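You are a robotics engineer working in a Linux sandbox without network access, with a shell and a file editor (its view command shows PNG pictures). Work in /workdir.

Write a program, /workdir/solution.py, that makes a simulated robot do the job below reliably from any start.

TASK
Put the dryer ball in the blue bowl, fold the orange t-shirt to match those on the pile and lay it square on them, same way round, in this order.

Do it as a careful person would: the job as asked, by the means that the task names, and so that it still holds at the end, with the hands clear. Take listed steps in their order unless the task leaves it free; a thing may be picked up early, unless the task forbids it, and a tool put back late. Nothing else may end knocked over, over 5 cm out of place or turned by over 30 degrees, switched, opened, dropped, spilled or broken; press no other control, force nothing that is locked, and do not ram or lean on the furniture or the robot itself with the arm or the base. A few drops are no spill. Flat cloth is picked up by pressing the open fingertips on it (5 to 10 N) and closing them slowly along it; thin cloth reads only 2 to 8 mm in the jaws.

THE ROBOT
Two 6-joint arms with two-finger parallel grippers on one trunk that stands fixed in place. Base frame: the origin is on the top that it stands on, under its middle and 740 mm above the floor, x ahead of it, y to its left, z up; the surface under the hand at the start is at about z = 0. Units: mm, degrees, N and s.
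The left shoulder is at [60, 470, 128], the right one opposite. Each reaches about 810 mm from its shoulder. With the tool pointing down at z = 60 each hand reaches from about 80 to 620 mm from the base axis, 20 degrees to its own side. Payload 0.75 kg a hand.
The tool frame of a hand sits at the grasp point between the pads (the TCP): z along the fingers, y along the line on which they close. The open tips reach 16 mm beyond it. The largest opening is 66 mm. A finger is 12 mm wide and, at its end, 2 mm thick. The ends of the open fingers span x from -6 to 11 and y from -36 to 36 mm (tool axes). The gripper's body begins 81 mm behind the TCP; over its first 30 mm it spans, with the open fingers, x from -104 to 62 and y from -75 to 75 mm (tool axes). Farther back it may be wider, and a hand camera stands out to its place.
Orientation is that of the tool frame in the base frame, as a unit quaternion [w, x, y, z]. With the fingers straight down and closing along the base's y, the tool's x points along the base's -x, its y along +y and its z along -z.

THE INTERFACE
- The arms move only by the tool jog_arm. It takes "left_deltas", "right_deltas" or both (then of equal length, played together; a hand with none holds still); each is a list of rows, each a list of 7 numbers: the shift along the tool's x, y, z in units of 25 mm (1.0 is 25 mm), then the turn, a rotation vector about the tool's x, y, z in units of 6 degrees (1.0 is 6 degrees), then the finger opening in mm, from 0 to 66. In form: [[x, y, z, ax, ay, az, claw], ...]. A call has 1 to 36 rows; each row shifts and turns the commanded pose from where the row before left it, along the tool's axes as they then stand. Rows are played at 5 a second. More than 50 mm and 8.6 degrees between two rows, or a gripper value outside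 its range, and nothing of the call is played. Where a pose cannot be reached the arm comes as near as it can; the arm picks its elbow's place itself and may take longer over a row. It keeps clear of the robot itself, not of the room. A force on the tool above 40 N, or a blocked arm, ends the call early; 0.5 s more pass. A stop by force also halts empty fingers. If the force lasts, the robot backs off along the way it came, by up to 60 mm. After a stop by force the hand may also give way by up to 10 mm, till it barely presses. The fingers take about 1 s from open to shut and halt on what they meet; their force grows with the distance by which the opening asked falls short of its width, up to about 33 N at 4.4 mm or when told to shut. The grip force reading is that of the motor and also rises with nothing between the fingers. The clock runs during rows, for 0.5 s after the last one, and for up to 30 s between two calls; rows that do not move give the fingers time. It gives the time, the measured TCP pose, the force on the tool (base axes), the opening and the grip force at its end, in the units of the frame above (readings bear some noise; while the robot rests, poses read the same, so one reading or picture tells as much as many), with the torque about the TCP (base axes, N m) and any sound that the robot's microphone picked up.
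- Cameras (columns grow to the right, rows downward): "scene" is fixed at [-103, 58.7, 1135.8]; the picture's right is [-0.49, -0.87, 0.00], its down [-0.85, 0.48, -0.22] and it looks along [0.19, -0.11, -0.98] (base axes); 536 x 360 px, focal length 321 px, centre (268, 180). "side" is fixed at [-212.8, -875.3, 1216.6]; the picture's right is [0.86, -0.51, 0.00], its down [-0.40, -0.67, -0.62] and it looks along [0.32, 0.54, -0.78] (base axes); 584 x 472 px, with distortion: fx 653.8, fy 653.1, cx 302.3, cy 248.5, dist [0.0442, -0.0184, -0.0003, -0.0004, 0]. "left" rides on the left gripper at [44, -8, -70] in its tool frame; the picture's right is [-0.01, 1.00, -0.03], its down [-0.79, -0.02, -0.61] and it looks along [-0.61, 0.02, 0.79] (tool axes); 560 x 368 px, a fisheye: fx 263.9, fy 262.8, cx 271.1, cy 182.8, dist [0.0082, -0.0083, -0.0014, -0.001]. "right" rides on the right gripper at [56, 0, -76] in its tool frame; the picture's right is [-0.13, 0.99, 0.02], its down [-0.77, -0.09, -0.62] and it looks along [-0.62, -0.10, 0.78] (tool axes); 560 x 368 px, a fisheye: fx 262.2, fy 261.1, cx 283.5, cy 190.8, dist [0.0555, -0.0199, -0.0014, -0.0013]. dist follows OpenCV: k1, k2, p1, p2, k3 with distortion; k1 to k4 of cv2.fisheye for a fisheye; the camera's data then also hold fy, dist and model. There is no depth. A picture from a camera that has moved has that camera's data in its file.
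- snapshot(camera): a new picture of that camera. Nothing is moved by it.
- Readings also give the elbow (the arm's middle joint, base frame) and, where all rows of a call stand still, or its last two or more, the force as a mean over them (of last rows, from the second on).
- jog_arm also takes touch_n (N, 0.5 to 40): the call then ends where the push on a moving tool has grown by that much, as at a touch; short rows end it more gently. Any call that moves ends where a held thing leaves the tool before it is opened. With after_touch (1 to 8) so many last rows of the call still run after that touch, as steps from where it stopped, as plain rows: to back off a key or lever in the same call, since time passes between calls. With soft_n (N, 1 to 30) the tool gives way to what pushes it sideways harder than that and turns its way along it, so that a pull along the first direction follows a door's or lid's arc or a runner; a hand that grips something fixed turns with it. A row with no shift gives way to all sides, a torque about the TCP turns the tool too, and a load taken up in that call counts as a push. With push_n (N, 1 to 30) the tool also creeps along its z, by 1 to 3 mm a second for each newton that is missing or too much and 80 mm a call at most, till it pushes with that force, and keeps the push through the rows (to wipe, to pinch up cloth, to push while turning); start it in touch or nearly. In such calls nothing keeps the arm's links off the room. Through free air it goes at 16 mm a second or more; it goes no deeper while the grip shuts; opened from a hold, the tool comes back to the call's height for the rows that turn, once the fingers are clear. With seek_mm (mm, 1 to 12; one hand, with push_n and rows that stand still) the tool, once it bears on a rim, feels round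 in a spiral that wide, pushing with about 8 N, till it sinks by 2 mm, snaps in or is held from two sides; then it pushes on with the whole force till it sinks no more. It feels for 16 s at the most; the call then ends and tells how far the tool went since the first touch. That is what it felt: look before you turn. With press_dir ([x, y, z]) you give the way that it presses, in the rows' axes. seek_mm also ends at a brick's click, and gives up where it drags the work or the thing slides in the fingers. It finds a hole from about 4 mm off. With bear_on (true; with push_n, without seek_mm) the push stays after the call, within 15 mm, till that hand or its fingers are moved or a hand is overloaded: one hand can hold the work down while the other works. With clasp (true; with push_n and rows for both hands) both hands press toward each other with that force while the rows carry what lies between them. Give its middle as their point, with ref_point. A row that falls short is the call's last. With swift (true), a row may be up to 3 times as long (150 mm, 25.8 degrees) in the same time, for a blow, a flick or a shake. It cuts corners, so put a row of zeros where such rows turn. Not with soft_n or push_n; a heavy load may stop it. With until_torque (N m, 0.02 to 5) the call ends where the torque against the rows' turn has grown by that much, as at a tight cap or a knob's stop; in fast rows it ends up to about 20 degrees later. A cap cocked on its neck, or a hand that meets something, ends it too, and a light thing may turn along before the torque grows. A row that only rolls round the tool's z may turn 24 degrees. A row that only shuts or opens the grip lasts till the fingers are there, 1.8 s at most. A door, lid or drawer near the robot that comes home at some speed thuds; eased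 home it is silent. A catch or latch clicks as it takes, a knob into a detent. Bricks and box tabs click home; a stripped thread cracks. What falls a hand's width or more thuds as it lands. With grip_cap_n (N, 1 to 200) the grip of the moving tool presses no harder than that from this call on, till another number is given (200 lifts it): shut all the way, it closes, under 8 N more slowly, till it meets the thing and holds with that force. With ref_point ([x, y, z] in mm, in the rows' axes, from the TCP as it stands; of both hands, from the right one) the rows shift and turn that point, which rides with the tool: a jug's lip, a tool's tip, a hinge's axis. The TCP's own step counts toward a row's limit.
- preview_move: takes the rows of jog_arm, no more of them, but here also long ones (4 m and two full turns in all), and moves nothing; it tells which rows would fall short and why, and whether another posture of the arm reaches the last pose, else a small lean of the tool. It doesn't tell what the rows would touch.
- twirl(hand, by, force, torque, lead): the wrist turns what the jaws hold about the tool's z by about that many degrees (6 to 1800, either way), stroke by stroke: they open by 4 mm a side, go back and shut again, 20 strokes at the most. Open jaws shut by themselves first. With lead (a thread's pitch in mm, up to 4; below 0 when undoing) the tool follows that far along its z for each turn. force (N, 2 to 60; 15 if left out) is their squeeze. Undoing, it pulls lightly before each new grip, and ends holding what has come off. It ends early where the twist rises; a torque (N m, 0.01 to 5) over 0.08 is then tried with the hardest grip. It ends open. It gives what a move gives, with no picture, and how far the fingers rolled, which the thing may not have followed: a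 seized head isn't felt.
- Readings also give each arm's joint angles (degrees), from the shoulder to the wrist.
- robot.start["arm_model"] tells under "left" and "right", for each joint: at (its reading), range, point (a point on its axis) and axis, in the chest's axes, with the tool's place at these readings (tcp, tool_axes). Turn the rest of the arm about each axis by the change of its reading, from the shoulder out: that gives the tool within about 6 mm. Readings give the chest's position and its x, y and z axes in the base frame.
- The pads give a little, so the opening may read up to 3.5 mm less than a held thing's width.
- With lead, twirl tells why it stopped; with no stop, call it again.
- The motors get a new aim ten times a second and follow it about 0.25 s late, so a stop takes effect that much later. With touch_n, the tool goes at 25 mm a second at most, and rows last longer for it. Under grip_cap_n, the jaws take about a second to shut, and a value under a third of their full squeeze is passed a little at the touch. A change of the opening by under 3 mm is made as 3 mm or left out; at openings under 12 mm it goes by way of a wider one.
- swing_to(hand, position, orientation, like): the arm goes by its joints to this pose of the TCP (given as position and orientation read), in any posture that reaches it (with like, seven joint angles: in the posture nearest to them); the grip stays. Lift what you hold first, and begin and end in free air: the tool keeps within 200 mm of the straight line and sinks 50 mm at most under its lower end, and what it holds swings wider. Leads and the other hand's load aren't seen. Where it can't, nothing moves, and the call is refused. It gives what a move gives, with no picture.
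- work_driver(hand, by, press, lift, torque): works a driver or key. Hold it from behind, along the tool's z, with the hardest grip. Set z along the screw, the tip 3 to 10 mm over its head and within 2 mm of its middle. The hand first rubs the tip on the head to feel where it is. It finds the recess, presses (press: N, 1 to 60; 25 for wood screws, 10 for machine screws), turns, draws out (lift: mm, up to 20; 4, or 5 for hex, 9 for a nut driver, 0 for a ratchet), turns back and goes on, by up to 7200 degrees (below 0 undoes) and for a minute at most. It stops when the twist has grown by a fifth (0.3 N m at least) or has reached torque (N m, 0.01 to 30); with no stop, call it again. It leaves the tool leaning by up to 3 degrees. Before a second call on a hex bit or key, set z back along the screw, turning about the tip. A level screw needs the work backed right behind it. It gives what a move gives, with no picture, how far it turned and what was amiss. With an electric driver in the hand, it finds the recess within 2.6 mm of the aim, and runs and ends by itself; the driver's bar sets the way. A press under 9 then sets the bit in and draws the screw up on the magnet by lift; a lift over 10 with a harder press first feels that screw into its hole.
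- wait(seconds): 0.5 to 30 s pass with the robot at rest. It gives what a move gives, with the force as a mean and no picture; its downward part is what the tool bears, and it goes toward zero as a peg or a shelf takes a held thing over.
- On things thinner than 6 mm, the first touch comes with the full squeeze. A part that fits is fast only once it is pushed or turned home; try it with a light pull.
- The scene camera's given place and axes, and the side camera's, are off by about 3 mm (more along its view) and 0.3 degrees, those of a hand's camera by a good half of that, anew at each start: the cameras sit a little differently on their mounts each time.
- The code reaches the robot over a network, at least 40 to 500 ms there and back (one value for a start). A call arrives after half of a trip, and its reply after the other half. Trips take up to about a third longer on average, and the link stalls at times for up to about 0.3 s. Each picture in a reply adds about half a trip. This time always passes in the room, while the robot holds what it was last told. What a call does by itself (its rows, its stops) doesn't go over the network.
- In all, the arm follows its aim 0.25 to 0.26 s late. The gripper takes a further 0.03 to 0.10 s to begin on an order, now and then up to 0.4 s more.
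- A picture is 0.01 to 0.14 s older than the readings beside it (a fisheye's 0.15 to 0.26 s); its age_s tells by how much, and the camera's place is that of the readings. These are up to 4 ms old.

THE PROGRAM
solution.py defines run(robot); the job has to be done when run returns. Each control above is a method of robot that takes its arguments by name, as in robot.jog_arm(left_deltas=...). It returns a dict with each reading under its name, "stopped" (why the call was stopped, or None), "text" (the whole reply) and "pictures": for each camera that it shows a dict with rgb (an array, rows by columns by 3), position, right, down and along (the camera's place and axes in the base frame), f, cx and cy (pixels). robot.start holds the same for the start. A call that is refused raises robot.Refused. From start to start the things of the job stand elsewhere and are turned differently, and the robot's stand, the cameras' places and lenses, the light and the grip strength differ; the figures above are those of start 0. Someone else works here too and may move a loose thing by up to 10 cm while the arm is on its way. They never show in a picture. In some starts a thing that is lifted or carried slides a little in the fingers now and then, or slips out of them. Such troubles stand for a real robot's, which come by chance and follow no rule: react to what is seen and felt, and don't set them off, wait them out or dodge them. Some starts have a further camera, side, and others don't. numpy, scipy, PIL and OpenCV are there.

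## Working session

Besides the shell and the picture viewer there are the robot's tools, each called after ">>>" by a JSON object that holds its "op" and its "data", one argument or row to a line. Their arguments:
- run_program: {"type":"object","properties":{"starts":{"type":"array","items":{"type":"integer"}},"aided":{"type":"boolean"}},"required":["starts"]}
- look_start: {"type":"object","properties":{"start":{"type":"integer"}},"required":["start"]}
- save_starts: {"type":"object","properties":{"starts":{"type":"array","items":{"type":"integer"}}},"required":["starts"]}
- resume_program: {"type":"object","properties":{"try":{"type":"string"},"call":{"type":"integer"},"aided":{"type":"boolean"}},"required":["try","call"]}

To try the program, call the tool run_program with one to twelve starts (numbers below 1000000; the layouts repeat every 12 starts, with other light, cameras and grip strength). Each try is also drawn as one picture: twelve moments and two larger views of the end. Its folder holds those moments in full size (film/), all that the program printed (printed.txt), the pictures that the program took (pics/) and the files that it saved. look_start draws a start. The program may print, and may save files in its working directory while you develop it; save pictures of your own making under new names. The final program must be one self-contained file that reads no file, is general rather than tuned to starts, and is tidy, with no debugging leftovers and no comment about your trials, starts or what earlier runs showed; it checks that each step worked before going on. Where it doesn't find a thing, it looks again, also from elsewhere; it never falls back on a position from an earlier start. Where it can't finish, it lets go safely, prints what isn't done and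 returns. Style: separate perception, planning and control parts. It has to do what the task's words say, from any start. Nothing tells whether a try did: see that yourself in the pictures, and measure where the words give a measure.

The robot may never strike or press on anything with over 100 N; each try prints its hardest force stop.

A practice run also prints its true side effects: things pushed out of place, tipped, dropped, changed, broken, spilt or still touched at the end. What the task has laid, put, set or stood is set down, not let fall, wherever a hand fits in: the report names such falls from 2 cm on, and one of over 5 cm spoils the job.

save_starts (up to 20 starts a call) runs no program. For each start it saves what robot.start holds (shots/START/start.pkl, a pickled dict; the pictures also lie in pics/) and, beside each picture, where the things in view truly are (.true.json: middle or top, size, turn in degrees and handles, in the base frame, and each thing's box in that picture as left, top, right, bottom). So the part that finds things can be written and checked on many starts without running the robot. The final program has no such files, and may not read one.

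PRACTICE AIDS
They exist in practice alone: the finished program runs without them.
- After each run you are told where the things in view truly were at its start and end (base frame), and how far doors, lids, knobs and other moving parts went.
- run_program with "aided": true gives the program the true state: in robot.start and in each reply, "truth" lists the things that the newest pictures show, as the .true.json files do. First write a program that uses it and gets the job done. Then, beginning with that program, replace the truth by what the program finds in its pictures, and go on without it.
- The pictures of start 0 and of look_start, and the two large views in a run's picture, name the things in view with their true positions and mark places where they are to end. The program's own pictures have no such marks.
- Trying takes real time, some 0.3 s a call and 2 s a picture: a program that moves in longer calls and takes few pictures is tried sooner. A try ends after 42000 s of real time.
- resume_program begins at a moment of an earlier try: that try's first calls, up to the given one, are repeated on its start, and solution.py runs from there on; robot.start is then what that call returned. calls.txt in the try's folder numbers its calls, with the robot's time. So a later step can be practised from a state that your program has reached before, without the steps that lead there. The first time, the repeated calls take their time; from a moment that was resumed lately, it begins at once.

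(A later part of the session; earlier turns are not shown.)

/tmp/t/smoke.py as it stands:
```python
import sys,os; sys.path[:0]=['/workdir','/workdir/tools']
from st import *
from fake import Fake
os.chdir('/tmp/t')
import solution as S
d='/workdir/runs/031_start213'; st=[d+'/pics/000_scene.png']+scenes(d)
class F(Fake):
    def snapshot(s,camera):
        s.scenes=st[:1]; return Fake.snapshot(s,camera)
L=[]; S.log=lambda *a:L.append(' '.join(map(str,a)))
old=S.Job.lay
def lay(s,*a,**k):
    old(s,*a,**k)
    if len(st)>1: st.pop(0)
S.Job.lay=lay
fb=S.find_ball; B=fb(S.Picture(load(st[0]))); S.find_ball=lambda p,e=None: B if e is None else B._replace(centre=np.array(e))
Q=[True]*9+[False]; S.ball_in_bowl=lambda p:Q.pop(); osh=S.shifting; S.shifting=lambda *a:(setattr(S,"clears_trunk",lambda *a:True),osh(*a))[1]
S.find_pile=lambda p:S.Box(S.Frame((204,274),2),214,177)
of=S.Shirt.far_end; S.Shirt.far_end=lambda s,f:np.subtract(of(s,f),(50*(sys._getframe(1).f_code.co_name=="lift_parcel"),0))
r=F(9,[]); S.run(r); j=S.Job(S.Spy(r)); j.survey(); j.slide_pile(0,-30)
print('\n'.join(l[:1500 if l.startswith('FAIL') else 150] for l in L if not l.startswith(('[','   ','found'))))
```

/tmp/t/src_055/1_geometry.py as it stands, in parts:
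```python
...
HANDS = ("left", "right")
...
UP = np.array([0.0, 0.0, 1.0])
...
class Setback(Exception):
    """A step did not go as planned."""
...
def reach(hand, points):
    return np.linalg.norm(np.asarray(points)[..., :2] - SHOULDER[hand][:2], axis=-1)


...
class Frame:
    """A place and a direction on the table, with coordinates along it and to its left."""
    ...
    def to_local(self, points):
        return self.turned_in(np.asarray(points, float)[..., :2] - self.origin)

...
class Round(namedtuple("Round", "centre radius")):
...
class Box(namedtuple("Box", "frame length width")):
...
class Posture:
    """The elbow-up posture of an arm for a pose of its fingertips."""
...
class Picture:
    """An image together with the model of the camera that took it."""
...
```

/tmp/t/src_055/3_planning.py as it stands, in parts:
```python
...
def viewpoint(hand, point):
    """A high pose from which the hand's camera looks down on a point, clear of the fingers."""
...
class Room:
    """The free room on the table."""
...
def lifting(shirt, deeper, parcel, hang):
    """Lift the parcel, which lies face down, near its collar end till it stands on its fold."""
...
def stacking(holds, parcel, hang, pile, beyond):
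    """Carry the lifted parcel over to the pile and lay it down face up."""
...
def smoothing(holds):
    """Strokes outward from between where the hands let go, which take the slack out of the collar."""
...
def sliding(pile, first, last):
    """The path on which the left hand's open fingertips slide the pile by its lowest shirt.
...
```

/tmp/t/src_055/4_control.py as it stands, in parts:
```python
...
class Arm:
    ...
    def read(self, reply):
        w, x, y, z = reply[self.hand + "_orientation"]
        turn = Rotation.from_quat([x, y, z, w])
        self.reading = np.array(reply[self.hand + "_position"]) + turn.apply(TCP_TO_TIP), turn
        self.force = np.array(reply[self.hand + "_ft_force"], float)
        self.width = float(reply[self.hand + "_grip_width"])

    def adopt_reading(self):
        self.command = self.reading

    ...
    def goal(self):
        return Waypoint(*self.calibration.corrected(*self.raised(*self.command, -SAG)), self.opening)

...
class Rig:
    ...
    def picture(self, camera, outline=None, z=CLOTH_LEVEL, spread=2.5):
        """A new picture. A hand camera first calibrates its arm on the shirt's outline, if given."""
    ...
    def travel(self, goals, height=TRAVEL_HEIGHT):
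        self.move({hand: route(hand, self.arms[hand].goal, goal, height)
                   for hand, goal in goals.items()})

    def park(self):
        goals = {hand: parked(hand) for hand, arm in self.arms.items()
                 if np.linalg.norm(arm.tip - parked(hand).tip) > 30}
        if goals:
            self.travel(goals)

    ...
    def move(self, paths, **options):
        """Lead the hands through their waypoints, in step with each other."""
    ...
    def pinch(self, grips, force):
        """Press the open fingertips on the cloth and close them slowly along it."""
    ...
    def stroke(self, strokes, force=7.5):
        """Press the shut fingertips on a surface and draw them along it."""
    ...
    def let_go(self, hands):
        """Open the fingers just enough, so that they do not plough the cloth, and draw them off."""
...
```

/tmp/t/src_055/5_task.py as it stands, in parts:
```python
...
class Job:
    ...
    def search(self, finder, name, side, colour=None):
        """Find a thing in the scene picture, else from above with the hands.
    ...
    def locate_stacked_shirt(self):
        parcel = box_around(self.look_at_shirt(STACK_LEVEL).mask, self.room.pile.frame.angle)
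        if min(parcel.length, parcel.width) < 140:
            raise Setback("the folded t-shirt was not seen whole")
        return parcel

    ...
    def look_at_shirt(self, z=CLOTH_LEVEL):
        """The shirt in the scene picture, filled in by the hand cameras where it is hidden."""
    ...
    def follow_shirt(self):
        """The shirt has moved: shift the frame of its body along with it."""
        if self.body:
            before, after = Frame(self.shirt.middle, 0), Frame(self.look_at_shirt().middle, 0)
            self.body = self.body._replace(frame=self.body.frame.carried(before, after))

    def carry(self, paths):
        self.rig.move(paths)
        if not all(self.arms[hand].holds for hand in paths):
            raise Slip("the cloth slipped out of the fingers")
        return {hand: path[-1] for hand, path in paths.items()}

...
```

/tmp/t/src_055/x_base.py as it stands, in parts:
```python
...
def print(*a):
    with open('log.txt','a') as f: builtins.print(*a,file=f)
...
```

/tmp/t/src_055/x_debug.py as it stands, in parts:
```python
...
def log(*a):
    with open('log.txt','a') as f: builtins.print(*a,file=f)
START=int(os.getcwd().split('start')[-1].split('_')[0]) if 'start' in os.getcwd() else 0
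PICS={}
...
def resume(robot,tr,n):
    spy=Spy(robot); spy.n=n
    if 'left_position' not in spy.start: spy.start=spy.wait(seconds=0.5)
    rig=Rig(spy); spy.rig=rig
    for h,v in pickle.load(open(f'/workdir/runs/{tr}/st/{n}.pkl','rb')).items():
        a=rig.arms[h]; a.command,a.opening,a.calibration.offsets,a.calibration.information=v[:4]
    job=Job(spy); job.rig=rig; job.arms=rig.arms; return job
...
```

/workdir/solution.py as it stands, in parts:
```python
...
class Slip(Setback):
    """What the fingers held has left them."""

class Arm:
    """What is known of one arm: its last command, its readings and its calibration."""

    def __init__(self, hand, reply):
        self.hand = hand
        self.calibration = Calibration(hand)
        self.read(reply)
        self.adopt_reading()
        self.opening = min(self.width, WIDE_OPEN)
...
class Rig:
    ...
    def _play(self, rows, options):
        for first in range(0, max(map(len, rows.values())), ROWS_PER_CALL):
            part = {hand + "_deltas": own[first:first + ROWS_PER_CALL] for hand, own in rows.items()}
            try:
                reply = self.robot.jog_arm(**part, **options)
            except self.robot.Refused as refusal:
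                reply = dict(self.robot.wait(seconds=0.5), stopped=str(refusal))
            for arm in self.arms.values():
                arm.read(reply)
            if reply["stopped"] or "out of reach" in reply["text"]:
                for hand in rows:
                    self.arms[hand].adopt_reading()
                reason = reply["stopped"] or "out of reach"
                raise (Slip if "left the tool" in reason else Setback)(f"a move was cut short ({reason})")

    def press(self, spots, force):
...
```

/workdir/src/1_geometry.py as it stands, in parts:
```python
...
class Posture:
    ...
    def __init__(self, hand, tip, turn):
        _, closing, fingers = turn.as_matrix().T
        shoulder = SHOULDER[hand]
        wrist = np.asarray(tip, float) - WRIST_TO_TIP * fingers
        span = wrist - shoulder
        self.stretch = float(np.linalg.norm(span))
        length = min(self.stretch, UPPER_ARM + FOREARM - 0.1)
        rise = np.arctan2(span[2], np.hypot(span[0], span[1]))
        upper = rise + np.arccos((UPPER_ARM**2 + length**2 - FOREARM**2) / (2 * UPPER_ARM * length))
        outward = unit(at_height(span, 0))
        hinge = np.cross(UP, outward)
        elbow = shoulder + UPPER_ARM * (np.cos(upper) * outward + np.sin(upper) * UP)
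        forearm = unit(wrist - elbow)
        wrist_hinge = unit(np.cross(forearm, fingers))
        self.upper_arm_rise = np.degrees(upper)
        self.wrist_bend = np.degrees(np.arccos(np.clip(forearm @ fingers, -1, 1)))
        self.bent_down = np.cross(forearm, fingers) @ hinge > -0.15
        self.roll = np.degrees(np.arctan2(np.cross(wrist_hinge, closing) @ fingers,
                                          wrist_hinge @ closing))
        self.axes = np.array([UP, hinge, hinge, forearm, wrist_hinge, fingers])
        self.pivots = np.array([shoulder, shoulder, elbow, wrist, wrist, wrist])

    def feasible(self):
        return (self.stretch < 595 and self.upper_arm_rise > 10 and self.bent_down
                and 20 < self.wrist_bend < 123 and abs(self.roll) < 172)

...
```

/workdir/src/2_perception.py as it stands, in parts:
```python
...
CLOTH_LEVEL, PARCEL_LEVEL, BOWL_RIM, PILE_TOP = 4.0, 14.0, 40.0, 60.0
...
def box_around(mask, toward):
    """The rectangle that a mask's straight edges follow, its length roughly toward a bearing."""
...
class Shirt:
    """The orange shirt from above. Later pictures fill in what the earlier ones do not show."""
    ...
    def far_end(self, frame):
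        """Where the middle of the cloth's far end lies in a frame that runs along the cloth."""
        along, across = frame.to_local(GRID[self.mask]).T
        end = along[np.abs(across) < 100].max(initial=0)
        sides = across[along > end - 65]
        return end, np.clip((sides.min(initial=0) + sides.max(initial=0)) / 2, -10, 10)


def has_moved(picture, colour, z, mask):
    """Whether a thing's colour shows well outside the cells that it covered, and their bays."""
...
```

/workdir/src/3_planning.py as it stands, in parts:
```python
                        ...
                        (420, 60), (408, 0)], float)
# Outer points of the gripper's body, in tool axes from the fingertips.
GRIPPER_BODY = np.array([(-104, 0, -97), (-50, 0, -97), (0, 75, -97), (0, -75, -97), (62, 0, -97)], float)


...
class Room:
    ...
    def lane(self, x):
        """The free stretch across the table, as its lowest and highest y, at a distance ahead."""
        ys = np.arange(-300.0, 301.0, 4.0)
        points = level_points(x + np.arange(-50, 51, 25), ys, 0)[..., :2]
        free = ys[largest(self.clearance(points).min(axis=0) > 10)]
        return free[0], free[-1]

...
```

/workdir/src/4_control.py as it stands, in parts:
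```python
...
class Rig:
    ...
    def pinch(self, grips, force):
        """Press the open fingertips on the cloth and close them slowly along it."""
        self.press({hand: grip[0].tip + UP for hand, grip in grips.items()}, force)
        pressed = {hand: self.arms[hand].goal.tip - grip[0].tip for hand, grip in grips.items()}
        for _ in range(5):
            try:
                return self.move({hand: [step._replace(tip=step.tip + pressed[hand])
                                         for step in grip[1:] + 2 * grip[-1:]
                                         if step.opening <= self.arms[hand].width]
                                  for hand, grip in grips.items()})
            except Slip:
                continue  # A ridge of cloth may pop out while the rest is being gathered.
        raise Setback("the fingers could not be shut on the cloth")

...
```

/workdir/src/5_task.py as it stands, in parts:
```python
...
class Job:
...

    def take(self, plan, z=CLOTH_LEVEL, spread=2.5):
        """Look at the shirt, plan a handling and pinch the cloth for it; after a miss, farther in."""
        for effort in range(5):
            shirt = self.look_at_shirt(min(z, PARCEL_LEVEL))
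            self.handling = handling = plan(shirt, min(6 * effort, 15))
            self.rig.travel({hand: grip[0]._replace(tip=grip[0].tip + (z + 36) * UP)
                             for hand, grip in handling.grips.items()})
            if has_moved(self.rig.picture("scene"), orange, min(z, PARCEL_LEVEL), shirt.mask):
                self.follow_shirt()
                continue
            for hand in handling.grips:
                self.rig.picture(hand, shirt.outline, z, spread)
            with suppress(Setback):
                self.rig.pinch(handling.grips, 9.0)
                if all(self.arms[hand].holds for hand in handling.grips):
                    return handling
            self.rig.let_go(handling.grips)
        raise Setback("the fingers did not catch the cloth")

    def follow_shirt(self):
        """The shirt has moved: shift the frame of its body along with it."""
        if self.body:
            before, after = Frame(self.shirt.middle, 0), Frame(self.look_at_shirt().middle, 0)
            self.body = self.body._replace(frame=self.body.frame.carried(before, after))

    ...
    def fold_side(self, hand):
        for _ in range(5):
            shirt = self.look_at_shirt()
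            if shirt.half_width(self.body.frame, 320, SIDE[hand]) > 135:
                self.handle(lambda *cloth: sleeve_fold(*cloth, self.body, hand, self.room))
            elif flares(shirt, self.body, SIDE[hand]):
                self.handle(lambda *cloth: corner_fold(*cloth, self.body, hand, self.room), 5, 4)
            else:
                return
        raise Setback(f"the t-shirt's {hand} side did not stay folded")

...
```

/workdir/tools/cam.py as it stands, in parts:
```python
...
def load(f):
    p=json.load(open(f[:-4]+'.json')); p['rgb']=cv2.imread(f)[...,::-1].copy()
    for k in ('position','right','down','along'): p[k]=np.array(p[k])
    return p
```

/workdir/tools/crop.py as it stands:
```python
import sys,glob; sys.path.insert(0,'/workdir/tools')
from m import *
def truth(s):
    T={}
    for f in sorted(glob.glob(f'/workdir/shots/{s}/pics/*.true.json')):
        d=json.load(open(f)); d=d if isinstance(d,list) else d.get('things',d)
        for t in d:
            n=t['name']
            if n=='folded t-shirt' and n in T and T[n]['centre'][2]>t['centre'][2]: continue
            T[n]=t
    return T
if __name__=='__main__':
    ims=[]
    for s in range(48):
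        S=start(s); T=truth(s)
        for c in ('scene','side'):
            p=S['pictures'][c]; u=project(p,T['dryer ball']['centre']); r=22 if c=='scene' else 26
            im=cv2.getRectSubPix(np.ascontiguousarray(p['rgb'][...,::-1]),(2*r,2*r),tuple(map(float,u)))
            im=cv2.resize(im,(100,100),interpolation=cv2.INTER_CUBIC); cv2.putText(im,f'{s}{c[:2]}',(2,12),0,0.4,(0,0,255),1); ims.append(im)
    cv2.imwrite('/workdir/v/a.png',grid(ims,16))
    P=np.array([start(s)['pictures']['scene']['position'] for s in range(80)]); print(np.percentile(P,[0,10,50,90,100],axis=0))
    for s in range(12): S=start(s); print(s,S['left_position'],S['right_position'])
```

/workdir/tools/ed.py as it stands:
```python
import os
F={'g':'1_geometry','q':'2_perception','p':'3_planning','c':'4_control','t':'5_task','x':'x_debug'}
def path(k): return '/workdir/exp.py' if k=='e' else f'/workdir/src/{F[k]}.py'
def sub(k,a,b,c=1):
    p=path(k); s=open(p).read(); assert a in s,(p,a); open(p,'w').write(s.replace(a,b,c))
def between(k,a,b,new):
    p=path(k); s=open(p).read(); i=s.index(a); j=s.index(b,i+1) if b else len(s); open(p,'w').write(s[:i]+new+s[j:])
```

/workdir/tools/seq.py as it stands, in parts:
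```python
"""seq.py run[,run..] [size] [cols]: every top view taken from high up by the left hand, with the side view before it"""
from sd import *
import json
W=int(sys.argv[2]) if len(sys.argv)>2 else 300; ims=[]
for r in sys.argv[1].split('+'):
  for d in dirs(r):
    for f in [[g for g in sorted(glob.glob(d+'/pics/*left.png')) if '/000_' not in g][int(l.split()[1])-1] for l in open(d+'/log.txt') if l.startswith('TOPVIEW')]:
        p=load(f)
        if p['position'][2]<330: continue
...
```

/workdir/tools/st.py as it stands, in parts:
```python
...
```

```bash
cd /workdir; ls runs/055_start375/film; python - <<'E'
import pickle
r=pickle.load(open('/workdir/runs/055_start375/st/242.pkl','rb')); print(type(r)); 
print({k:(v if not hasattr(v,'shape') or v.size<12 else v.shape) for k,v in r.items()} if isinstance(r,dict) else str(r)[:800])
E
cat src/x_debug.py | cut -c1-200 | head -50
```

```text
00_0s.png
01_40s.png
02_88s.png
03_127s.png
04_216s.png
05_262s.png
06_341s.png
07_402s.png
08_435s.png
09_457s.png
10_477s.png
11_507s.png
<class 'dict'>
{'left': ((array([191.76737981, 410.46738365,  16.94231692]), Rotation.from_matrix(array([[-0.39591523,  0.8779227 , -0.26926356],
                            [ 0.81706037,  0.20295486, -0.53964958],
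                            [-0.41912227, -0.43366007, -0.79766877]]))), 14.0, array([ 9.70282271e-03, -2.80131649e-03, -8.81650658e-03, -5.92421862e-02,
       -3.19685883e-02, -2.81643940e-02,  2.57466227e+00,  4.09864815e-01,
        4.16384437e+00]), array([[ 4.30422933e+05, -4.70876854e+04, -3.53164884e+04,
         2.91183612e+05, -2.41570504e+04, -2.06823369e+04,
         5.89562555e+02,  4.37944871e+02,  5.57800956e+01],
       [-4.70876854e+04,  3.32068984e+05,  2.68412900e+05,
        -1.37619286e+04,  1.10547571e+05,  1.70083314e+04,
        -1.86906694e+02,  1.83663234e+02, -5.87130465e+02],
       [-3.53164884e+04,  2.68412900e+05,  3.56494661e+05,
         1.52397001e+03,  2.59758534e+05,  2.29286233e+04,
        -3.22807850e+02,  5.01524066e+02, -3.59216404e+02],
       [ 2.91183612e+05, -1.37619286e+04,  1.52397001e+03,
         2.60100715e+05,  9.67318462e+03,  6.93482403e+03,
         3.91826600e+02,  3.59224806e+02,  1.68890913e+01],
       [-2.41570504e+04,  1.10547571e+05,  2.59758534e+05,
         9.67318462e+03,  2.85105424e+05,  1.99304493e+04,
        -2.93864628e+02,  5.10502929e+02, -1.41042794e+01],
       [-2.06823369e+04,  1.70083314e+04,  2.29286233e+04,
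         6.93482403e+03,  1.99304493e+04,  2.04470303e+04,
        -3.79988149e+01,  3.46201428e+01, -1.78737312e+01],
       [ 5.89562555e+02, -1.86906694e+02, -3.22807850e+02,
         3.91826600e+02, -2.93864628e+02, -3.79988149e+01,
         1.23123201e+00,  2.22607162e-02,  1.24675502e-01],
       [ 4.37944871e+02,  1.83663234e+02,  5.01524066e+02,
         3.59224806e+02,  5.10502929e+02,  3.46201428e+01,
         2.22607162e-02,  1.67793621e+00, -1.05028625e-02],
       [ 5.57800956e+01, -5.87130465e+02, -3.59216404e+02,
         1.68890913e+01, -1.41042794e+01, -1.78737312e+01,
         1.24675502e-01, -1.05028625e-02,  1.26754004e+00]]), (array([192.03605622, 411.05776384,  23.42774344]), Rotation.from_matrix(array([[-0.39973974,  0.8770335 , -0.26649649],
                            [ 0.81556873,  0.20759741, -0.54013976],
                            [-0.41839669, -0.43326153, -0.79826604]])))), 'right': ((array([ 329.21557756, -494.89163285,  199.85261201]), Rotation.from_matrix(array([[-0.99610258,  0.08767841,  0.00959942],
                            [ 0.08740361,  0.99583238, -0.0260478 ],
                            [-0.01184324, -0.02510725, -0.99961461]]))), 24.0, array([-7.08329928e-03, -4.60417745e-04, -1.77125050e-03,  2.51243743e-02,
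       -5.19119313e-04,  1.05185385e-02,  8.89522045e+00, -8.35360965e+00,
        1.50619146e+00]), array([[ 5.26840180e+05, -4.41117274e+04, -1.81158832e+05,
         4.88305572e+05, -2.72835851e+05,  7.95811351e+03,
        -5.61777877e+02,  9.94155663e+02, -4.36326718e+01],
       [-4.41117274e+04,  3.60278229e+05,  3.89056645e+05,
        -7.87564418e+04,  2.91294644e+05,  4.40696574e+03,
        -2.01393719e+02, -5.23158389e+02, -5.29006528e+02],
       [-1.81158832e+05,  3.89056645e+05,  7.34138952e+05,
        -2.40949461e+05,  7.80652910e+05,  2.71990394e+04,
        -4.74194231e+02, -1.51273411e+03, -3.13968008e+02],
       [ 4.88305572e+05, -7.87564418e+04, -2.40949461e+05,
         5.33283586e+05, -3.32914676e+05,  6.09078824e+04,
        -4.93707700e+02,  1.11332011e+03,  1.29364010e+00],
       [-2.72835851e+05,  2.91294644e+05,  7.80652910e+05,
        -3.32914676e+05,  9.71736951e+05,  3.08617384e+04,
        -5.01875689e+02, -1.93428613e+03, -1.88735408e+00],
       [ 7.95811351e+03,  4.40696574e+03,  2.71990394e+04,
         6.09078824e+04,  3.08617384e+04,  7.38677404e+04,
        -1.30571403e+02,  1.51048678e+01,  2.73021779e+01],
       [-5.61777877e+02, -2.01393719e+02, -4.74194231e+02,
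        -4.93707700e+02, -5.01875689e+02, -1.30571403e+02,
         1.60142544e+00,  2.41336817e-01,  3.52954905e-02],
       [ 9.94155663e+02, -5.23158389e+02, -1.51273411e+03,
         1.11332011e+03, -1.93428613e+03,  1.51048678e+01,
         2.41336817e-01,  4.47373381e+00, -7.18438217e-02],
       [-4.36326718e+01, -5.29006528e+02, -3.13968008e+02,
         1.29364010e+00, -1.88735408e+00,  2.73021779e+01,
         3.52954905e-02, -7.18438217e-02,  1.11618698e+00]]), (array([ 324.62333003, -493.1353154 ,  193.30831609]), Rotation.from_matrix(array([[-0.99545614,  0.09363799, -0.01729187],
                            [ 0.09408578,  0.99519226, -0.02720721],
                            [ 0.01466111, -0.02871051, -0.99948024]]))))}
# ---------------- development only
import os,time,pickle,builtins,traceback
np.set_printoptions(suppress=True,precision=1,linewidth=200)
def log(*a):
    with open('log.txt','a') as f: builtins.print(*a,file=f)
START=int(os.getcwd().split('start')[-1].split('_')[0]) if 'start' in os.getcwd() else 0
PICS={}
class Spy:
    def __init__(s,robot):
        s.r=robot; s.start=robot.start; s.Refused=robot.Refused; s.n=0; s.t0=time.time(); s.rig=None; s.truth=[]; s.ball=(0,0,0)
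    def __getattr__(s,name):
        def call(**k):
            r=getattr(s.r,name)(**k); s.n+=1
            if name=='snapshot':
                s.truth=r.get('truth',[]); PICS.setdefault(k['camera'],[]).append(s.n)
                for t in s.truth:
                    if t['name'].startswith('orange') and k['camera']=='scene': log('   truth',s.n,np.int_(t['own_corners']).tolist(),'neck',t['neck'],'open',t['lies_open'],'top',t['top_z'],'box',np.i
                    if t['name']=='folded t-shirt' and k['camera']=='scene': log('   slab',s.n,*t['centre'],t['yaw'])
                    if t['name']=='dryer ball' and np.linalg.norm(np.subtract(t['centre'],s.ball))>1: s.ball=t['centre']; log('   true ball',t['centre'])
            elif 'time_s' in r and s.rig:
                who='/'.join([f.name for f in traceback.extract_stack()[:-1] if f.name not in('move','_play','travel')][-2:])
                out=[]
                for h,a in s.rig.arms.items():
                    if h+'_deltas' in k or name!='jog_arm':
                        a.read(r); lean=np.degrees(np.arccos(min(1,-a.reading[1].as_matrix()[2,2])))
                        out.append(f"{h[0]}{np.int_(a.tip.round())} e{np.int_((a.tip-a.goal.tip).round())} F{np.int_(a.force.round())} w{a.width} L{lean:.0f}")
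                log(' '.join(f"[{s.n} {r['time_s']:.0f}s/{time.time()-s.t0:.0f}] {who} {' | '.join(out)}".split()))
                extra=[l for l in r['text'].split('\n') if l and not l.startswith(('time_s','left_','right_','chest','left joints','right joints','stops so'))]
                if extra: log('   !!',extra)
            if s.rig:
                os.makedirs('st',exist_ok=True)
                pickle.dump({h:(a.command,a.opening,a.calibration.offsets,a.calibration.information,a.reading) for h,a in s.rig.arms.items()},open(f'st/{s.n}.pkl','wb'))
            return r
        return call
def resume(robot,tr,n):
    spy=Spy(robot); spy.n=n
    if 'left_position' not in spy.start: spy.start=spy.wait(seconds=0.5)
    rig=Rig(spy); spy.rig=rig
    for h,v in pickle.load(open(f'/workdir/runs/{tr}/st/{n}.pkl','rb')).items():
        a=rig.arms[h]; a.command,a.opening,a.calibration.offsets,a.calibration.information=v[:4]
    job=Job(spy); job.rig=rig; job.arms=rig.arms; return job
RUN=int(os.path.basename(os.getcwd())[:3]) if os.path.basename(os.getcwd())[:3].isdigit() else 0

Frame.__repr__=lambda f:f'F({f.origin},{f.angle:.1f})'
def after(owner,name,fn):
    old=getattr(owner,name) if owner else globals()[name]
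    def new(*a,**k):
        r=old(*a,**k); fn(r,*a); return r
    new.__code__=new.__code__.replace(co_name='move')
    if owner: setattr(owner,name,new)
```

```bash
cd /workdir; cat > /tmp/t/wr.py <<'E'
import sys,glob,pickle,re,os,numpy as np
sys.path.insert(0,'/workdir'); import solution as S
def desc(h,pose):
    P=S.Posture(h,*pose); w=P.pivots[3]; body=pose[0]+pose[1].apply(S.GRIPPER_BODY)
    return f"tip{np.int_(pose[0])} wrist r{S.reach(h,w):.0f} z{w[2]:.0f} stretch{P.stretch:.0f} bend{P.wrist_bend:.0f} rise{P.upper_arm_rise:.0f} body r,z "+' '.join(f'{S.reach(h,b):.0f},{b[2]:.0f}' for b in body)
for r,h in (('055_start375','left'),('055_start373','right'),('042_start289','left')):
    L=open(f'runs/{r}/log.txt').read().split('\n')
    for i,l in list(enumerate(L)):
        if 'out of reach, appr' in l:
            n=int(L[i-1].split()[0][1:]); v=pickle.load(open(f'runs/{r}/st/{n}.pkl','rb'))[h]
            print('LIM',r[-3:],n,desc(h,v[4]))
for r in '049_start327 050_start339 053_start351 054_start363'.split():
    L=[l for l in open(f'runs/{r}/log.txt') if 'slide_pile/feel_table' in l and re.search(r'l\[ ?\d+ 4\d\d',l)]
    n=int(L[-1].split()[0][1:]); v=pickle.load(open(f'runs/{r}/st/{n}.pkl','rb'))['left']; print('ok',r[-3:],n,desc('left',v[0]))
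# stretching ends near the foot
R=[]
for d in sorted(glob.glob('runs/05[0345]*')):
    L=[l for l in open(d+'/log.txt') if 'handle/lay' in l]
    n=int(L[0].split()[0][1:]); st=pickle.load(open(f'{d}/st/{n}.pkl','rb'))
    for h in S.HANDS: R.append((S.reach(h,S.Posture(h,*st[h][0]).pivots[3]),d[-3:],h,desc(h,st[h][0])))
for r in sorted(R)[:6]: print('str',*r[1:])
E
python /tmp/t/wr.py; rm -f v/a.png; python -c "
import cv2,numpy as np
a=[cv2.imread('runs/055_start375/film/'+n+'.png') for n in ('07_402s','08_435s')]; cv2.imwrite('v/a.png',np.hstack(a))"
```

```text
LIM 375 235 tip[191 413  32] wrist r199 z205 stretch214 bend70 rise89 body r,z 219,153 184,131 224,77 94,143 141,84
LIM 375 242 tip[192 411  23] wrist r198 z196 stretch209 bend68 rise87 body r,z 219,144 184,122 224,68 95,133 140,75
LIM 375 243 tip[192 411  23] wrist r198 z196 stretch209 bend68 rise87 body r,z 219,144 184,122 224,68 95,133 140,75
LIM 375 250 tip[192 411  33] wrist r198 z206 stretch213 bend70 rise89 body r,z 219,154 184,132 224,78 95,143 141,85
LIM 375 254 tip[191 410  35] wrist r198 z208 stretch213 bend71 rise90 body r,z 219,157 184,134 223,81 94,146 140,87
LIM 375 258 tip[191 412  35] wrist r199 z208 stretch214 bend71 rise90 body r,z 219,156 184,134 224,80 95,146 140,87
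LIM 373 72 tip[ 150 -276   22] wrist r138 z224 stretch169 bend29 rise107 body r,z 197,105 181,109 250,139 110,88 196,118
LIM 289 155 tip[77 15 34] wrist r405 z243 stretch421 bend46 rise61 body r,z 340,103 387,116 410,128 465,128 488,143
LIM 289 164 tip[81 12 28] wrist r407 z237 stretch422 bend45 rise60 body r,z 345,96 391,109 413,122 469,123 491,138
LIM 289 173 tip[86 14 19] wrist r405 z228 stretch417 bend44 rise60 body r,z 342,87 389,101 410,113 467,114 489,129
LIM 289 182 tip[85 16 18] wrist r404 z228 stretch416 bend44 rise60 body r,z 341,87 387,100 408,113 466,113 487,128
LIM 289 191 tip[87 13 23] wrist r407 z233 stretch420 bend44 rise60 body r,z 343,92 390,105 412,117 468,118 490,133
ok 327 197 tip[199 406   2] wrist r201 z176 stretch207 bend61 rise82 body r,z 226,125 191,102 231,49 101,112 145,54
ok 339 203 tip[200 417   1] wrist r199 z177 stretch204 bend61 rise83 body r,z 220,125 186,102 229,51 96,110 146,54
ok 351 199 tip[196 409   1] wrist r207 z169 stretch211 bend63 rise79 body r,z 227,121 191,98 228,42 102,112 144,51
ok 363 202 tip[198 413   2] wrist r208 z172 stretch213 bend63 rise80 body r,z 226,122 191,100 231,45 102,113 148,53
str 373 right tip[ 150 -275   17] wrist r139 z219 stretch167 bend27 rise105 body r,z 198,100 182,104 251,134 111,83 197,113
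str 349 right tip[ 148 -274   17] wrist r139 z219 stretch167 bend27 rise105 body r,z 191,97 178,103 250,133 113,83 202,115
str 355 left tip[150 275  12] wrist r140 z215 stretch164 bend25 rise104 body r,z 267,135 221,119 230,116 153,91 138,84
str 337 right tip[ 151 -274   17] wrist r140 z219 stretch167 bend27 rise105 body r,z 187,96 177,102 251,134 116,84 205,116
str 379 left tip[149 273  12] wrist r140 z214 stretch165 bend25 rise104 body r,z 268,135 222,119 230,116 155,91 139,84
str 361 right tip[ 152 -270   18] wrist r141 z219 stretch168 bend26 rise105 body r,z 188,95 179,102 253,134 119,83 208,117
```

```bash
cd /workdir; cat > /tmp/t/wr2.py <<'E'
import sys,glob,pickle,re,os,numpy as np
sys.path.insert(0,'/workdir'); import solution as S
from multiprocessing import Pool
def one(d):
    out={}
    for l in open(d+'/log.txt'):
        m=re.match(r'\[(\d+) \S+ (\S+)',l)
        if not m: continue
        st=pickle.load(open(f'{d}/st/{m[1]}.pkl','rb'))
        for h in S.HANDS:
            tip,turn=st[h][0]
            if S.reach(h,tip)>270: continue
            b=min(tip+turn.apply(S.GRIPPER_BODY),key=lambda p:S.reach(h,p)); k=(m[2],h)
            v=(round(S.reach(h,b)),round(b[2]),d[-3:])
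            if k not in out or v<out[k]: out[k]=v
    return out
with Pool(8) as P: R=P.map(one,sorted(glob.glob('runs/05[0345]*')+glob.glob('runs/049*')))
A={}
for o in R:
    for k,v in o.items(): A.setdefault(k,[]).append(v)
for k,v in A.items():
    if min(v)[0]<135: print(k,sorted(v)[:6])
pile=S.Box(S.Frame((232,270),18),214,176)
for st in S.sliding(pile,28,-40)[:3]: print(np.int_(st.tip),st.opening,[(round(S.reach('left',b)),round(b[2])) for b in st.tip+st.turn.apply(S.GRIPPER_BODY)])
E
python /tmp/t/wr2.py; grep "SETBACK\|MISS\|MOVED\|PROF\|STACKED\|shift\|take/pinch" runs/055_start383/log.txt | cut -c1-150
```

```text
('put_ball_in_bowl/sight_bowl', 'right') [(84, 183, '337'), (86, 183, '361'), (87, 183, '373'), (88, 183, '325'), (90, 183, '349'), (94, 182, '351')]
('put_ball_in_bowl/pick_ball', 'left') [(98, 113, '327'), (99, 113, '375'), (105, 114, '351'), (108, 114, '363'), (110, 175, '339'), (112, 117, '329')]
('move_ball_to/carry_ball', 'right') [(128, 169, '325'), (128, 169, '337'), (130, 169, '349'), (130, 169, '361'), (130, 169, '373'), (137, 168, '351')]
('move_ball_to/press', 'right') [(130, 110, '325'), (130, 110, '337'), (132, 110, '349'), (132, 110, '361'), (132, 110, '373'), (137, 109, '351')]
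('put_ball_in_bowl/move_ball_to', 'right') [(129, 172, '337'), (129, 173, '325'), (131, 170, '349'), (131, 170, '361'), (131, 172, '373'), (137, 109, '351')]
('handle/lay', 'right') [(111, 83, '373'), (113, 83, '325'), (113, 83, '349'), (116, 84, '337'), (119, 83, '361'), (130, 86, '369')]
('_lg/let_go', 'right') [(101, 149, '373'), (104, 144, '325'), (104, 144, '349'), (106, 145, '337'), (109, 144, '361'), (121, 147, '369')]
('stack/carry', 'left') [(97, 172, '345'), (97, 173, '369'), (98, 174, '357'), (98, 174, '381'), (100, 175, '333'), (138, 199, '346')]
('_lg/let_go', 'left') [(88, 233, '345'), (89, 234, '369'), (90, 235, '381'), (91, 236, '357'), (92, 236, '333'), (129, 145, '355')]
('stack/stroke', 'left') [(85, 156, '345'), (85, 158, '357'), (87, 155, '369'), (87, 156, '381'), (87, 157, '333'), (131, 182, '346')]
('bring_pile_in_reach/slide_pile', 'left') [(95, 151, '375'), (96, 150, '339'), (101, 151, '327'), (102, 152, '363'), (102, 154, '351'), (117, 140, '371')]
('slide_pile/feel_table', 'left') [(94, 132, '375'), (96, 110, '339'), (101, 112, '327'), (102, 112, '351'), (102, 113, '363'), (118, 91, '371')]
('stroke/press', 'left') [(114, 156, '345'), (114, 158, '357'), (116, 155, '369'), (116, 156, '381'), (117, 157, '333'), (147, 183, '346')]
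('locate_stacked_shirt/look_at_shirt', 'left') [(90, 454, '350'), (134, 424, '358'), (143, 426, '369'), (148, 459, '383'), (167, 463, '370'), (170, 467, '368')]
('locate_stacked_shirt/look_at_shirt', 'right') [(89, 463, '368')]
('free_hands/lay', 'right') [(110, 88, '373')]
('free_hands/swing_aside', 'left') [(95, 133, '375')]
('put_pile_back/slide_pile', 'left') [(94, 151, '375')]
[209 408  45] 16.0 [(235, 167), (199, 144), (235, 91), (109, 154), (148, 96)]
[215 391  12] 16.0 [(247, 134), (209, 111), (241, 58), (120, 121), (149, 63)]
[222 369  12] 16.0 [(264, 134), (223, 111), (249, 58), (136, 121), (155, 63)]
[80 138s/204] take/pinch l[194 14 4] e[ 1 -5 9] F[ 1 -4 11] w4.3 L1 | r[ 190 -203 0] e[0 2 6] F[ 0 0 13] w4.3 L1
[94 162s/381] take/pinch l[416 100 2] e[ 7 -2 9] F[ 7 -6 11] w2.0 L11 | r[ 410 -167 2] e[ 6 0 11] F[ 0 -2 11] w2.0 L10
[115 201s/588] take/pinch l[413 220 0] e[9 6 8] F[ 0 4 13] w2.7 L3
[128 223s/748] take/pinch l[127 123 2] e[2 0 6] F[-1 5 14] w3.1 L0
[142 244s/881] take/pinch r[ 430 -125 2] e[ 2 -2 12] F[-7 -8 11] w3.5 L6
[155 265s/1009] take/pinch r[ 158 -136 1] e[ 3 -4 6] F[ 0 -8 9] w3.5 L0
PROF strip 58+88 85+79 97+87
PROF strip 57+90 88+81 94+90
PROF strip 55+90 88+81 94+90
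[178 300s/1178] take/pinch l[92 36 4] e[-4 -2 8] F[-2 8 10] w2.0 L14 | r[116 -63 5] e[-4 0 8] F[-3 -6 11] w2.3 L15
PROF parcel L243 W184
PROF parcel L243 W184
shift 7.587817089078704
PROF parcel L243 W184
shift -81.31768610748112
PROF parcel L245 W185
shift -98.80812823773469
[252 437s/1567] take/pinch l[377 23 5] e[ 2 15 13] F[-1 0 2] w18.3 L14 | r[397 -99 4] e[ 7 -25 15] F[2 2 2] w17.2 L14
SETBACK a move was cut short (stopped in row 5 (right hand): the force on the tool passed its limit at 41 N (the readings are from after the stop); th
MISS
[264 460s/1749] take/pinch l[386 2 5] e[ 7 -4 25] F[ 1 0 12] w8.2 L24 | r[401 -74 5] e[11 -1 23] F[ 1 -1 12] w7.4 L24
STACKED L239 W202 a2 [ 5 17]
STACKED L240 W206 a2 [ 1 10]
STACKED L240 W206 a2 [ 1 10]
shift -98.80435486076708
STACKED L249 W199 a22 [-18 118]
shift 10.56645120493731
STACKED L249 W199 a2 [ 1 10]
PROF final L249 W199 a2 [ 1 10]
```

```bash
cd /workdir/tools; rm -f ../v/a.png; python seq.py 055 300 6 1; cp ../v/a.png /tmp/t/ends.png; python st.py 055:383 0:12 2.4 6 "(-260,460)"; python -c "
import cv2,numpy as np
a=cv2.imread('/tmp/t/ends.png');b=cv2.imread('/workdir/v/a.png');w=max(a.shape[1],b.shape[1]);p=lambda x:np.pad(x,((0,0),(0,w-x.shape[1]),(0,0)));cv2.imwrite('/workdir/v/a.png',np.vstack([p(a),p(b)]))"
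```

```text
(no output)
```

View /workdir/v/a.png

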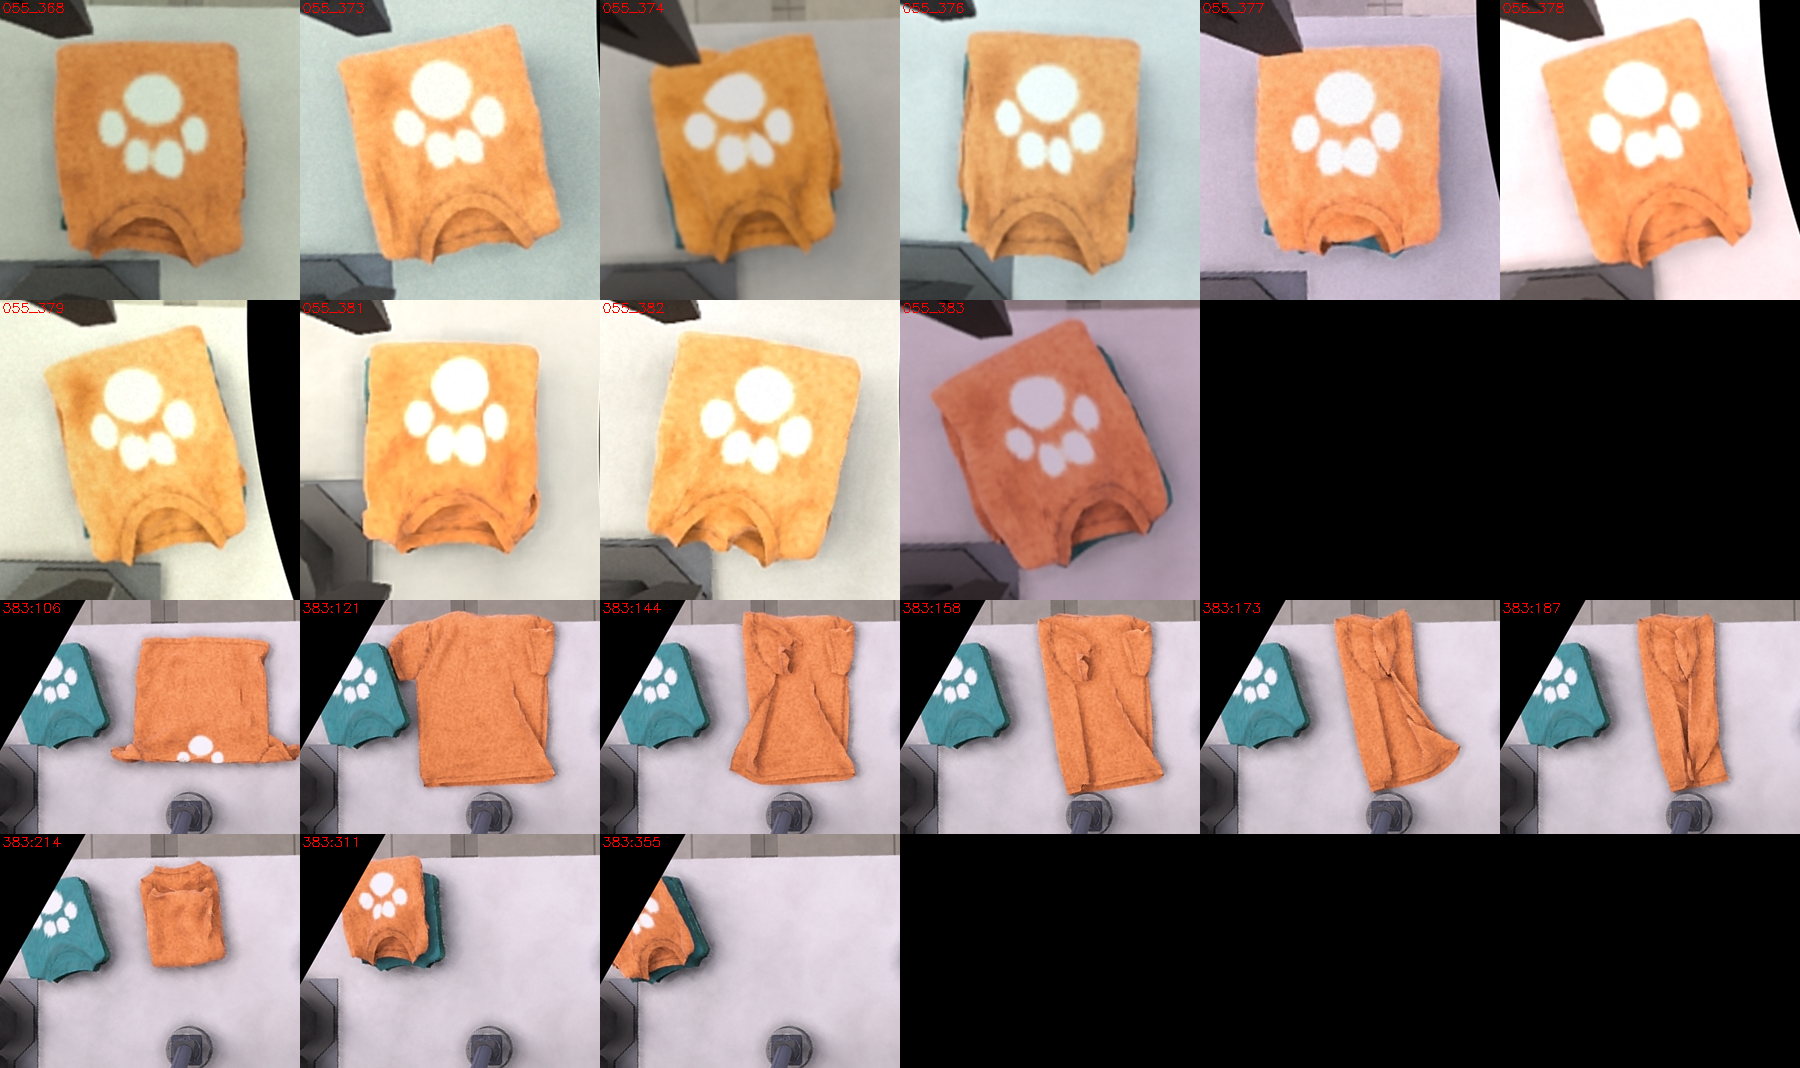

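```bash
cd /workdir; sed -n 1,45p src/1_geometry.py; sed -n 50,80p src/x_debug.py | cut -c1-220
```

```text
"""Put the dryer ball in the bowl, then spread, fold and stack the orange t-shirt.

Lengths are in mm and angles in degrees. Places are given in the world frame: the base frame
as the scene camera sees it, with the table top at z = 0.
"""
from collections import namedtuple
from contextlib import suppress
from itertools import product, takewhile

import cv2
import numpy as np
from scipy import ndimage
from scipy.spatial import cKDTree
from scipy.spatial.transform import Rotation

# ======================================================================================
# Geometry
# ======================================================================================

HANDS = ("left", "right")
SIDE = {"left": 1, "right": -1}
SHOULDER = {"left": np.array([60.0, 470.0, 128.0]), "right": np.array([60.0, -470.0, 128.0])}
UPPER_ARM, FOREARM, WRIST_TO_TIP = 305.9, 300.0, 215.7
TCP_TO_TIP = np.array([0.0, 0.0, 16.0])
UP = np.array([0.0, 0.0, 1.0])
TRUNK_RADIUS = 55.0


class Setback(Exception):
    """A step did not go as planned."""


def unit(vector):
    return np.asarray(vector, float) / max(np.linalg.norm(vector), 1e-9)


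def heading(angle):
    return np.array([np.cos(np.radians(angle)), np.sin(np.radians(angle))])


def bearing(vector):
    return float(np.degrees(np.arctan2(vector[1], vector[0])))


def wrapped(angle, period=360.0):
    if owner: setattr(owner,name,new)
    else: globals()[name]=new
JOB=[]
def _job(r,j,robot): robot.rig=j.rig; JOB.append(j)
after(Job,'__init__',_job)
def _sb(s,*a): Exception.__init__(s,*a); log('SETBACK',*a,[f.name for f in traceback.extract_stack()[-5:-1]])
Setback.__init__=_sb
after(Job,'free_hands',lambda r,j:log('NOTE free_hands',traceback.format_exc()[-300:].replace('\n',' ')))
after(Job,'search',lambda r,j,f,name,*a:log('found',name,r))
after(Job,'track_pile',lambda r,j:log('shift',r))
after(None,'has_moved',lambda r,p,c,*a:r and log('MOVED',c.__name__))
after(Job,'sight_bowl',lambda r,*a:log('NOTE bowl',r))
after(None,'shifting',lambda r,p,pl,z:log('NOTE drag',pl.origin-p.frame.origin,z))
after(None,'ball_turn',lambda r,h,b,*a:log('   ball yaw',wrapped(yaw_of(r)-reach_bearing(h,b.centre))))
after(None,'fit_body',lambda r,*a:log('body',r))
after(None,'reach_beyond',lambda r,*a:log('   beyond',r))
_let=Rig.let_go
def _lg(s,h):
    who=traceback.extract_stack()[-2].name
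    if who=='take': log('MISS')
    elif 'side' in s.robot.start['pictures']: s.picture('side')
    _let(s,h)
Rig.let_go=_lg
real_run=run
def run(robot):
    try: go(Spy(robot))
    except Exception as e: log('FAIL',traceback.format_exc()); print('FAIL',repr(e)[:90])
```

```bash
cd /workdir/tools; python - <<'E'
from ed import *
between('t','    def take(self, plan','    def follow_shirt','''    def approach(self, plan, deeper, z):
        """Plan a handling and bring the hands above its grips; anew if the shirt is moved meanwhile."""
        level, middle = min(z, PARCEL_LEVEL), np.inf
        for _ in range(5):
            shirt = self.look_at_shirt(level)
            self.handling = plan(shirt, deeper)
            self.rig.travel({hand: grip[0]._replace(tip=grip[0].tip + (z + 36) * UP)
                             for hand, grip in self.handling.grips.items()})
            false_alarm = np.linalg.norm(shirt.middle - middle) < 4
            if false_alarm or not has_moved(self.rig.picture("scene"), orange, level, shirt.mask):
                return self.handling
            middle = shirt.middle
            self.follow_shirt()
        raise Setback("the t-shirt does not stay in its place")

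    def take(self, plan, z=CLOTH_LEVEL, spread=2.5):
        """Pinch the cloth for a handling; after a miss, farther in."""
        for deeper in (0, 6, 12, 15, 15):
            handling = self.approach(plan, deeper, z)
            for hand in handling.grips:
                self.rig.picture(hand, self.shirt.outline, z, spread)
            with suppress(Setback):
                self.rig.pinch(handling.grips, 9.0)
                if all(self.arms[hand].holds for hand in handling.grips):
                    return handling
            self.rig.let_go(handling.grips)
        raise Setback("the fingers did not catch the cloth")

''')
between('c','''        for _ in range(5):
            try:
                return self.move({hand: [step._replace''','''        raise Setback("the fingers could not be shut''','''        # A ridge of cloth may pop out or a fingertip may snag; the fingers then go on from there.
        for _ in range(5):
            with suppress(Setback):
                return self.move({hand: [step._replace(tip=step.tip + pressed[hand], speed=42)
                                         for step in grip[1:] + 2 * grip[-1:]
                                         if step.opening <= max(self.arms[hand].width, 0)]
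                                  for hand, grip in grips.items()})
''')
sub('p','''# Outer points of the gripper's body, in tool axes from the fingertips.
GRIPPER_BODY = np.array([(-104, 0, -97), (-50, 0, -97), (0, 75, -97), (0, -75, -97), (62, 0, -97)], float)
''','')
sub('g','''TRUNK_RADIUS = 55.0
''','''TRUNK_RADIUS = 55.0
# Outer points of the gripper's body, in tool axes from the fingertips.
GRIPPER_BODY = np.array([(-104, 0, -97), (-50, 0, -97), (0, 75, -97), (0, -75, -97), (62, 0, -97)], float)
''')
sub('g','''        self.axes = np.array([UP, hinge''','''        body = tip + turn.apply(GRIPPER_BODY) - shoulder
        self.shoulder_gap = np.linalg.norm(np.maximum(body, (-np.inf, -np.inf, 0)), axis=1).min()
        self.axes = np.array([UP, hinge''')
sub('g','''and abs(self.roll) < 172)''','''and abs(self.roll) < 172 and self.shoulder_gap > 106)''')
sub('p','ys = np.arange(-300.0, 301.0, 4.0)','ys = np.arange(-292.0, 293.0, 4.0)')
E
cd ..; grep -n "Slip" src/*.py; cat > exp.py <<'E'
CASE={335:('049_start335',206),362:('054_start362',210),383:('055_start383',252)}
def go(robot):
    import sys,glob,re; sys.path.insert(0,'/workdir/tools'); from cam import load
    tr,n=CASE[START]; j=resume(robot.r,tr,n); rig=j.rig; d='/workdir/runs/'+tr
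    text=open(d+'/log.txt').read().split(f'[{n} ')[0]
    m=re.findall(r'found the pile Box\(frame=F\(\[\s*([-\d.]+)\s+([-\d.]+)\s*\],([-\d.]+)\), length=np.float64\(([\d.]+)\), width=np.float64\(([\d.]+)',text)[-1]; m=list(map(float,m))
    pile=Box(Frame(m[:2],m[2]),m[3],m[4]); j.room=Room(Frame((480,0),0),Round(np.array([300.,-400]),60),pile)
    beyond=min(int(re.findall(r'beyond (\d+)',text)[-1]),34)
    sh=Shirt([Picture(load(PIC[START]))],PARCEL_LEVEL); parcel=box_around(sh.mask,0); hang=parcel.length-67
    h=lifting(sh,0,parcel,hang); grips=h.grips
    pressed={}
    for hand,v in pickle.load(open(f'{d}/st/{n-1}.pkl','rb')).items():
        a=j.arms[hand]; a.command=v[0]; pressed[hand]=a.goal.tip-grips[hand][0].tip; a.adopt_reading()
    log('pressed',pressed,parcel)
    for _ in range(5):
        with suppress(Setback):
            rig.move({hand: [step._replace(tip=step.tip + pressed[hand], speed=42) for step in grip[1:] + 2 * grip[-1:] if step.opening <= j.arms[hand].width] for hand, grip in grips.items()}); break
    holds=j.carry(h.paths); log('whole',Shirt([rig.picture('scene')],PARCEL_LEVEL).far_end(parcel.frame)[0],parcel.length/2-12)
    holds=j.carry(stacking(holds,parcel,hang,pile,beyond)); rig.let_go(HANDS); rig.stroke(smoothing(holds)); rig.park()
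    f=j.locate_stacked_shirt(); print(f'STACKED L{f.length:.0f} W{f.width:.0f} a{f.frame.angle-pile.frame.angle:.0f} {np.int_(pile.frame.to_local(f.frame.origin))}')
    rig.travel({'left':viewpoint('left',np.clip(pile.frame.origin,0,(330,400)))}); rig.picture('left'); log('TOPVIEW',len(PICS['left']))
E
python - <<'E'
import glob,re
P={}
for s,(tr,n) in {335:('049_start335',206),362:('054_start362',210),383:('055_start383',252)}.items():
    k=sum(1 for l in open(f'/workdir/runs/{tr}/calls.txt') if 'snapshot' in l and int(l.split()[0])<n)
    fs=[f for f in sorted(glob.glob(f'/workdir/runs/{tr}/pics/*.png')) if '/000_' not in f][:k]
    print([f[-13:] for f in fs[-5:]]); P[s]=fs[-4]
open('/workdir/exp.py','a').write(f'PIC={P}\n')
E
./mk; python /tmp/t/pl.py > /tmp/t/pl.out; grep -c 'FAIL\|WRAP' /tmp/t/pl.out
```

```text
src/4_control.py:14:class Slip(Setback):
src/4_control.py:177:                raise (Slip if "left the tool" in reason else Setback)(f"a move was cut short ({reason})")
src/5_task.py:233:            raise Slip("the cloth slipped out of the fingers")
['222_scene.png', '223_scene.png', '225_scene.png', '/226_left.png', '227_right.png']
['225_scene.png', '226_scene.png', '228_scene.png', '/229_left.png', '230_right.png']
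['273_scene.png', '274_scene.png', '276_scene.png', '/277_left.png', '278_right.png']
unused ['real_run']
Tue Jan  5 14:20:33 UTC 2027
0
```

```bash
cd /workdir/tools; python - <<'E'
from ed import *
between('c','class Slip(Setback)','class Arm:','')
sub('c','''                reason = reply["stopped"] or "out of reach"
                raise (Slip if "left the tool" in reason else Setback)(f"a move was cut short ({reason})")
''','''                raise Setback(f"a move was cut short ({reply['stopped'] or 'out of reach'})")
''')
sub('t','raise Slip(','raise Setback(')
E
cd ..; ./mk; grep -c Slip solution.py /tmp/t/smoke.py tools/fake.py
```

```text
unused ['real_run']
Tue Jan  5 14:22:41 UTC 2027
solution.py:0
/tmp/t/smoke.py:0
tools/fake.py:0
```

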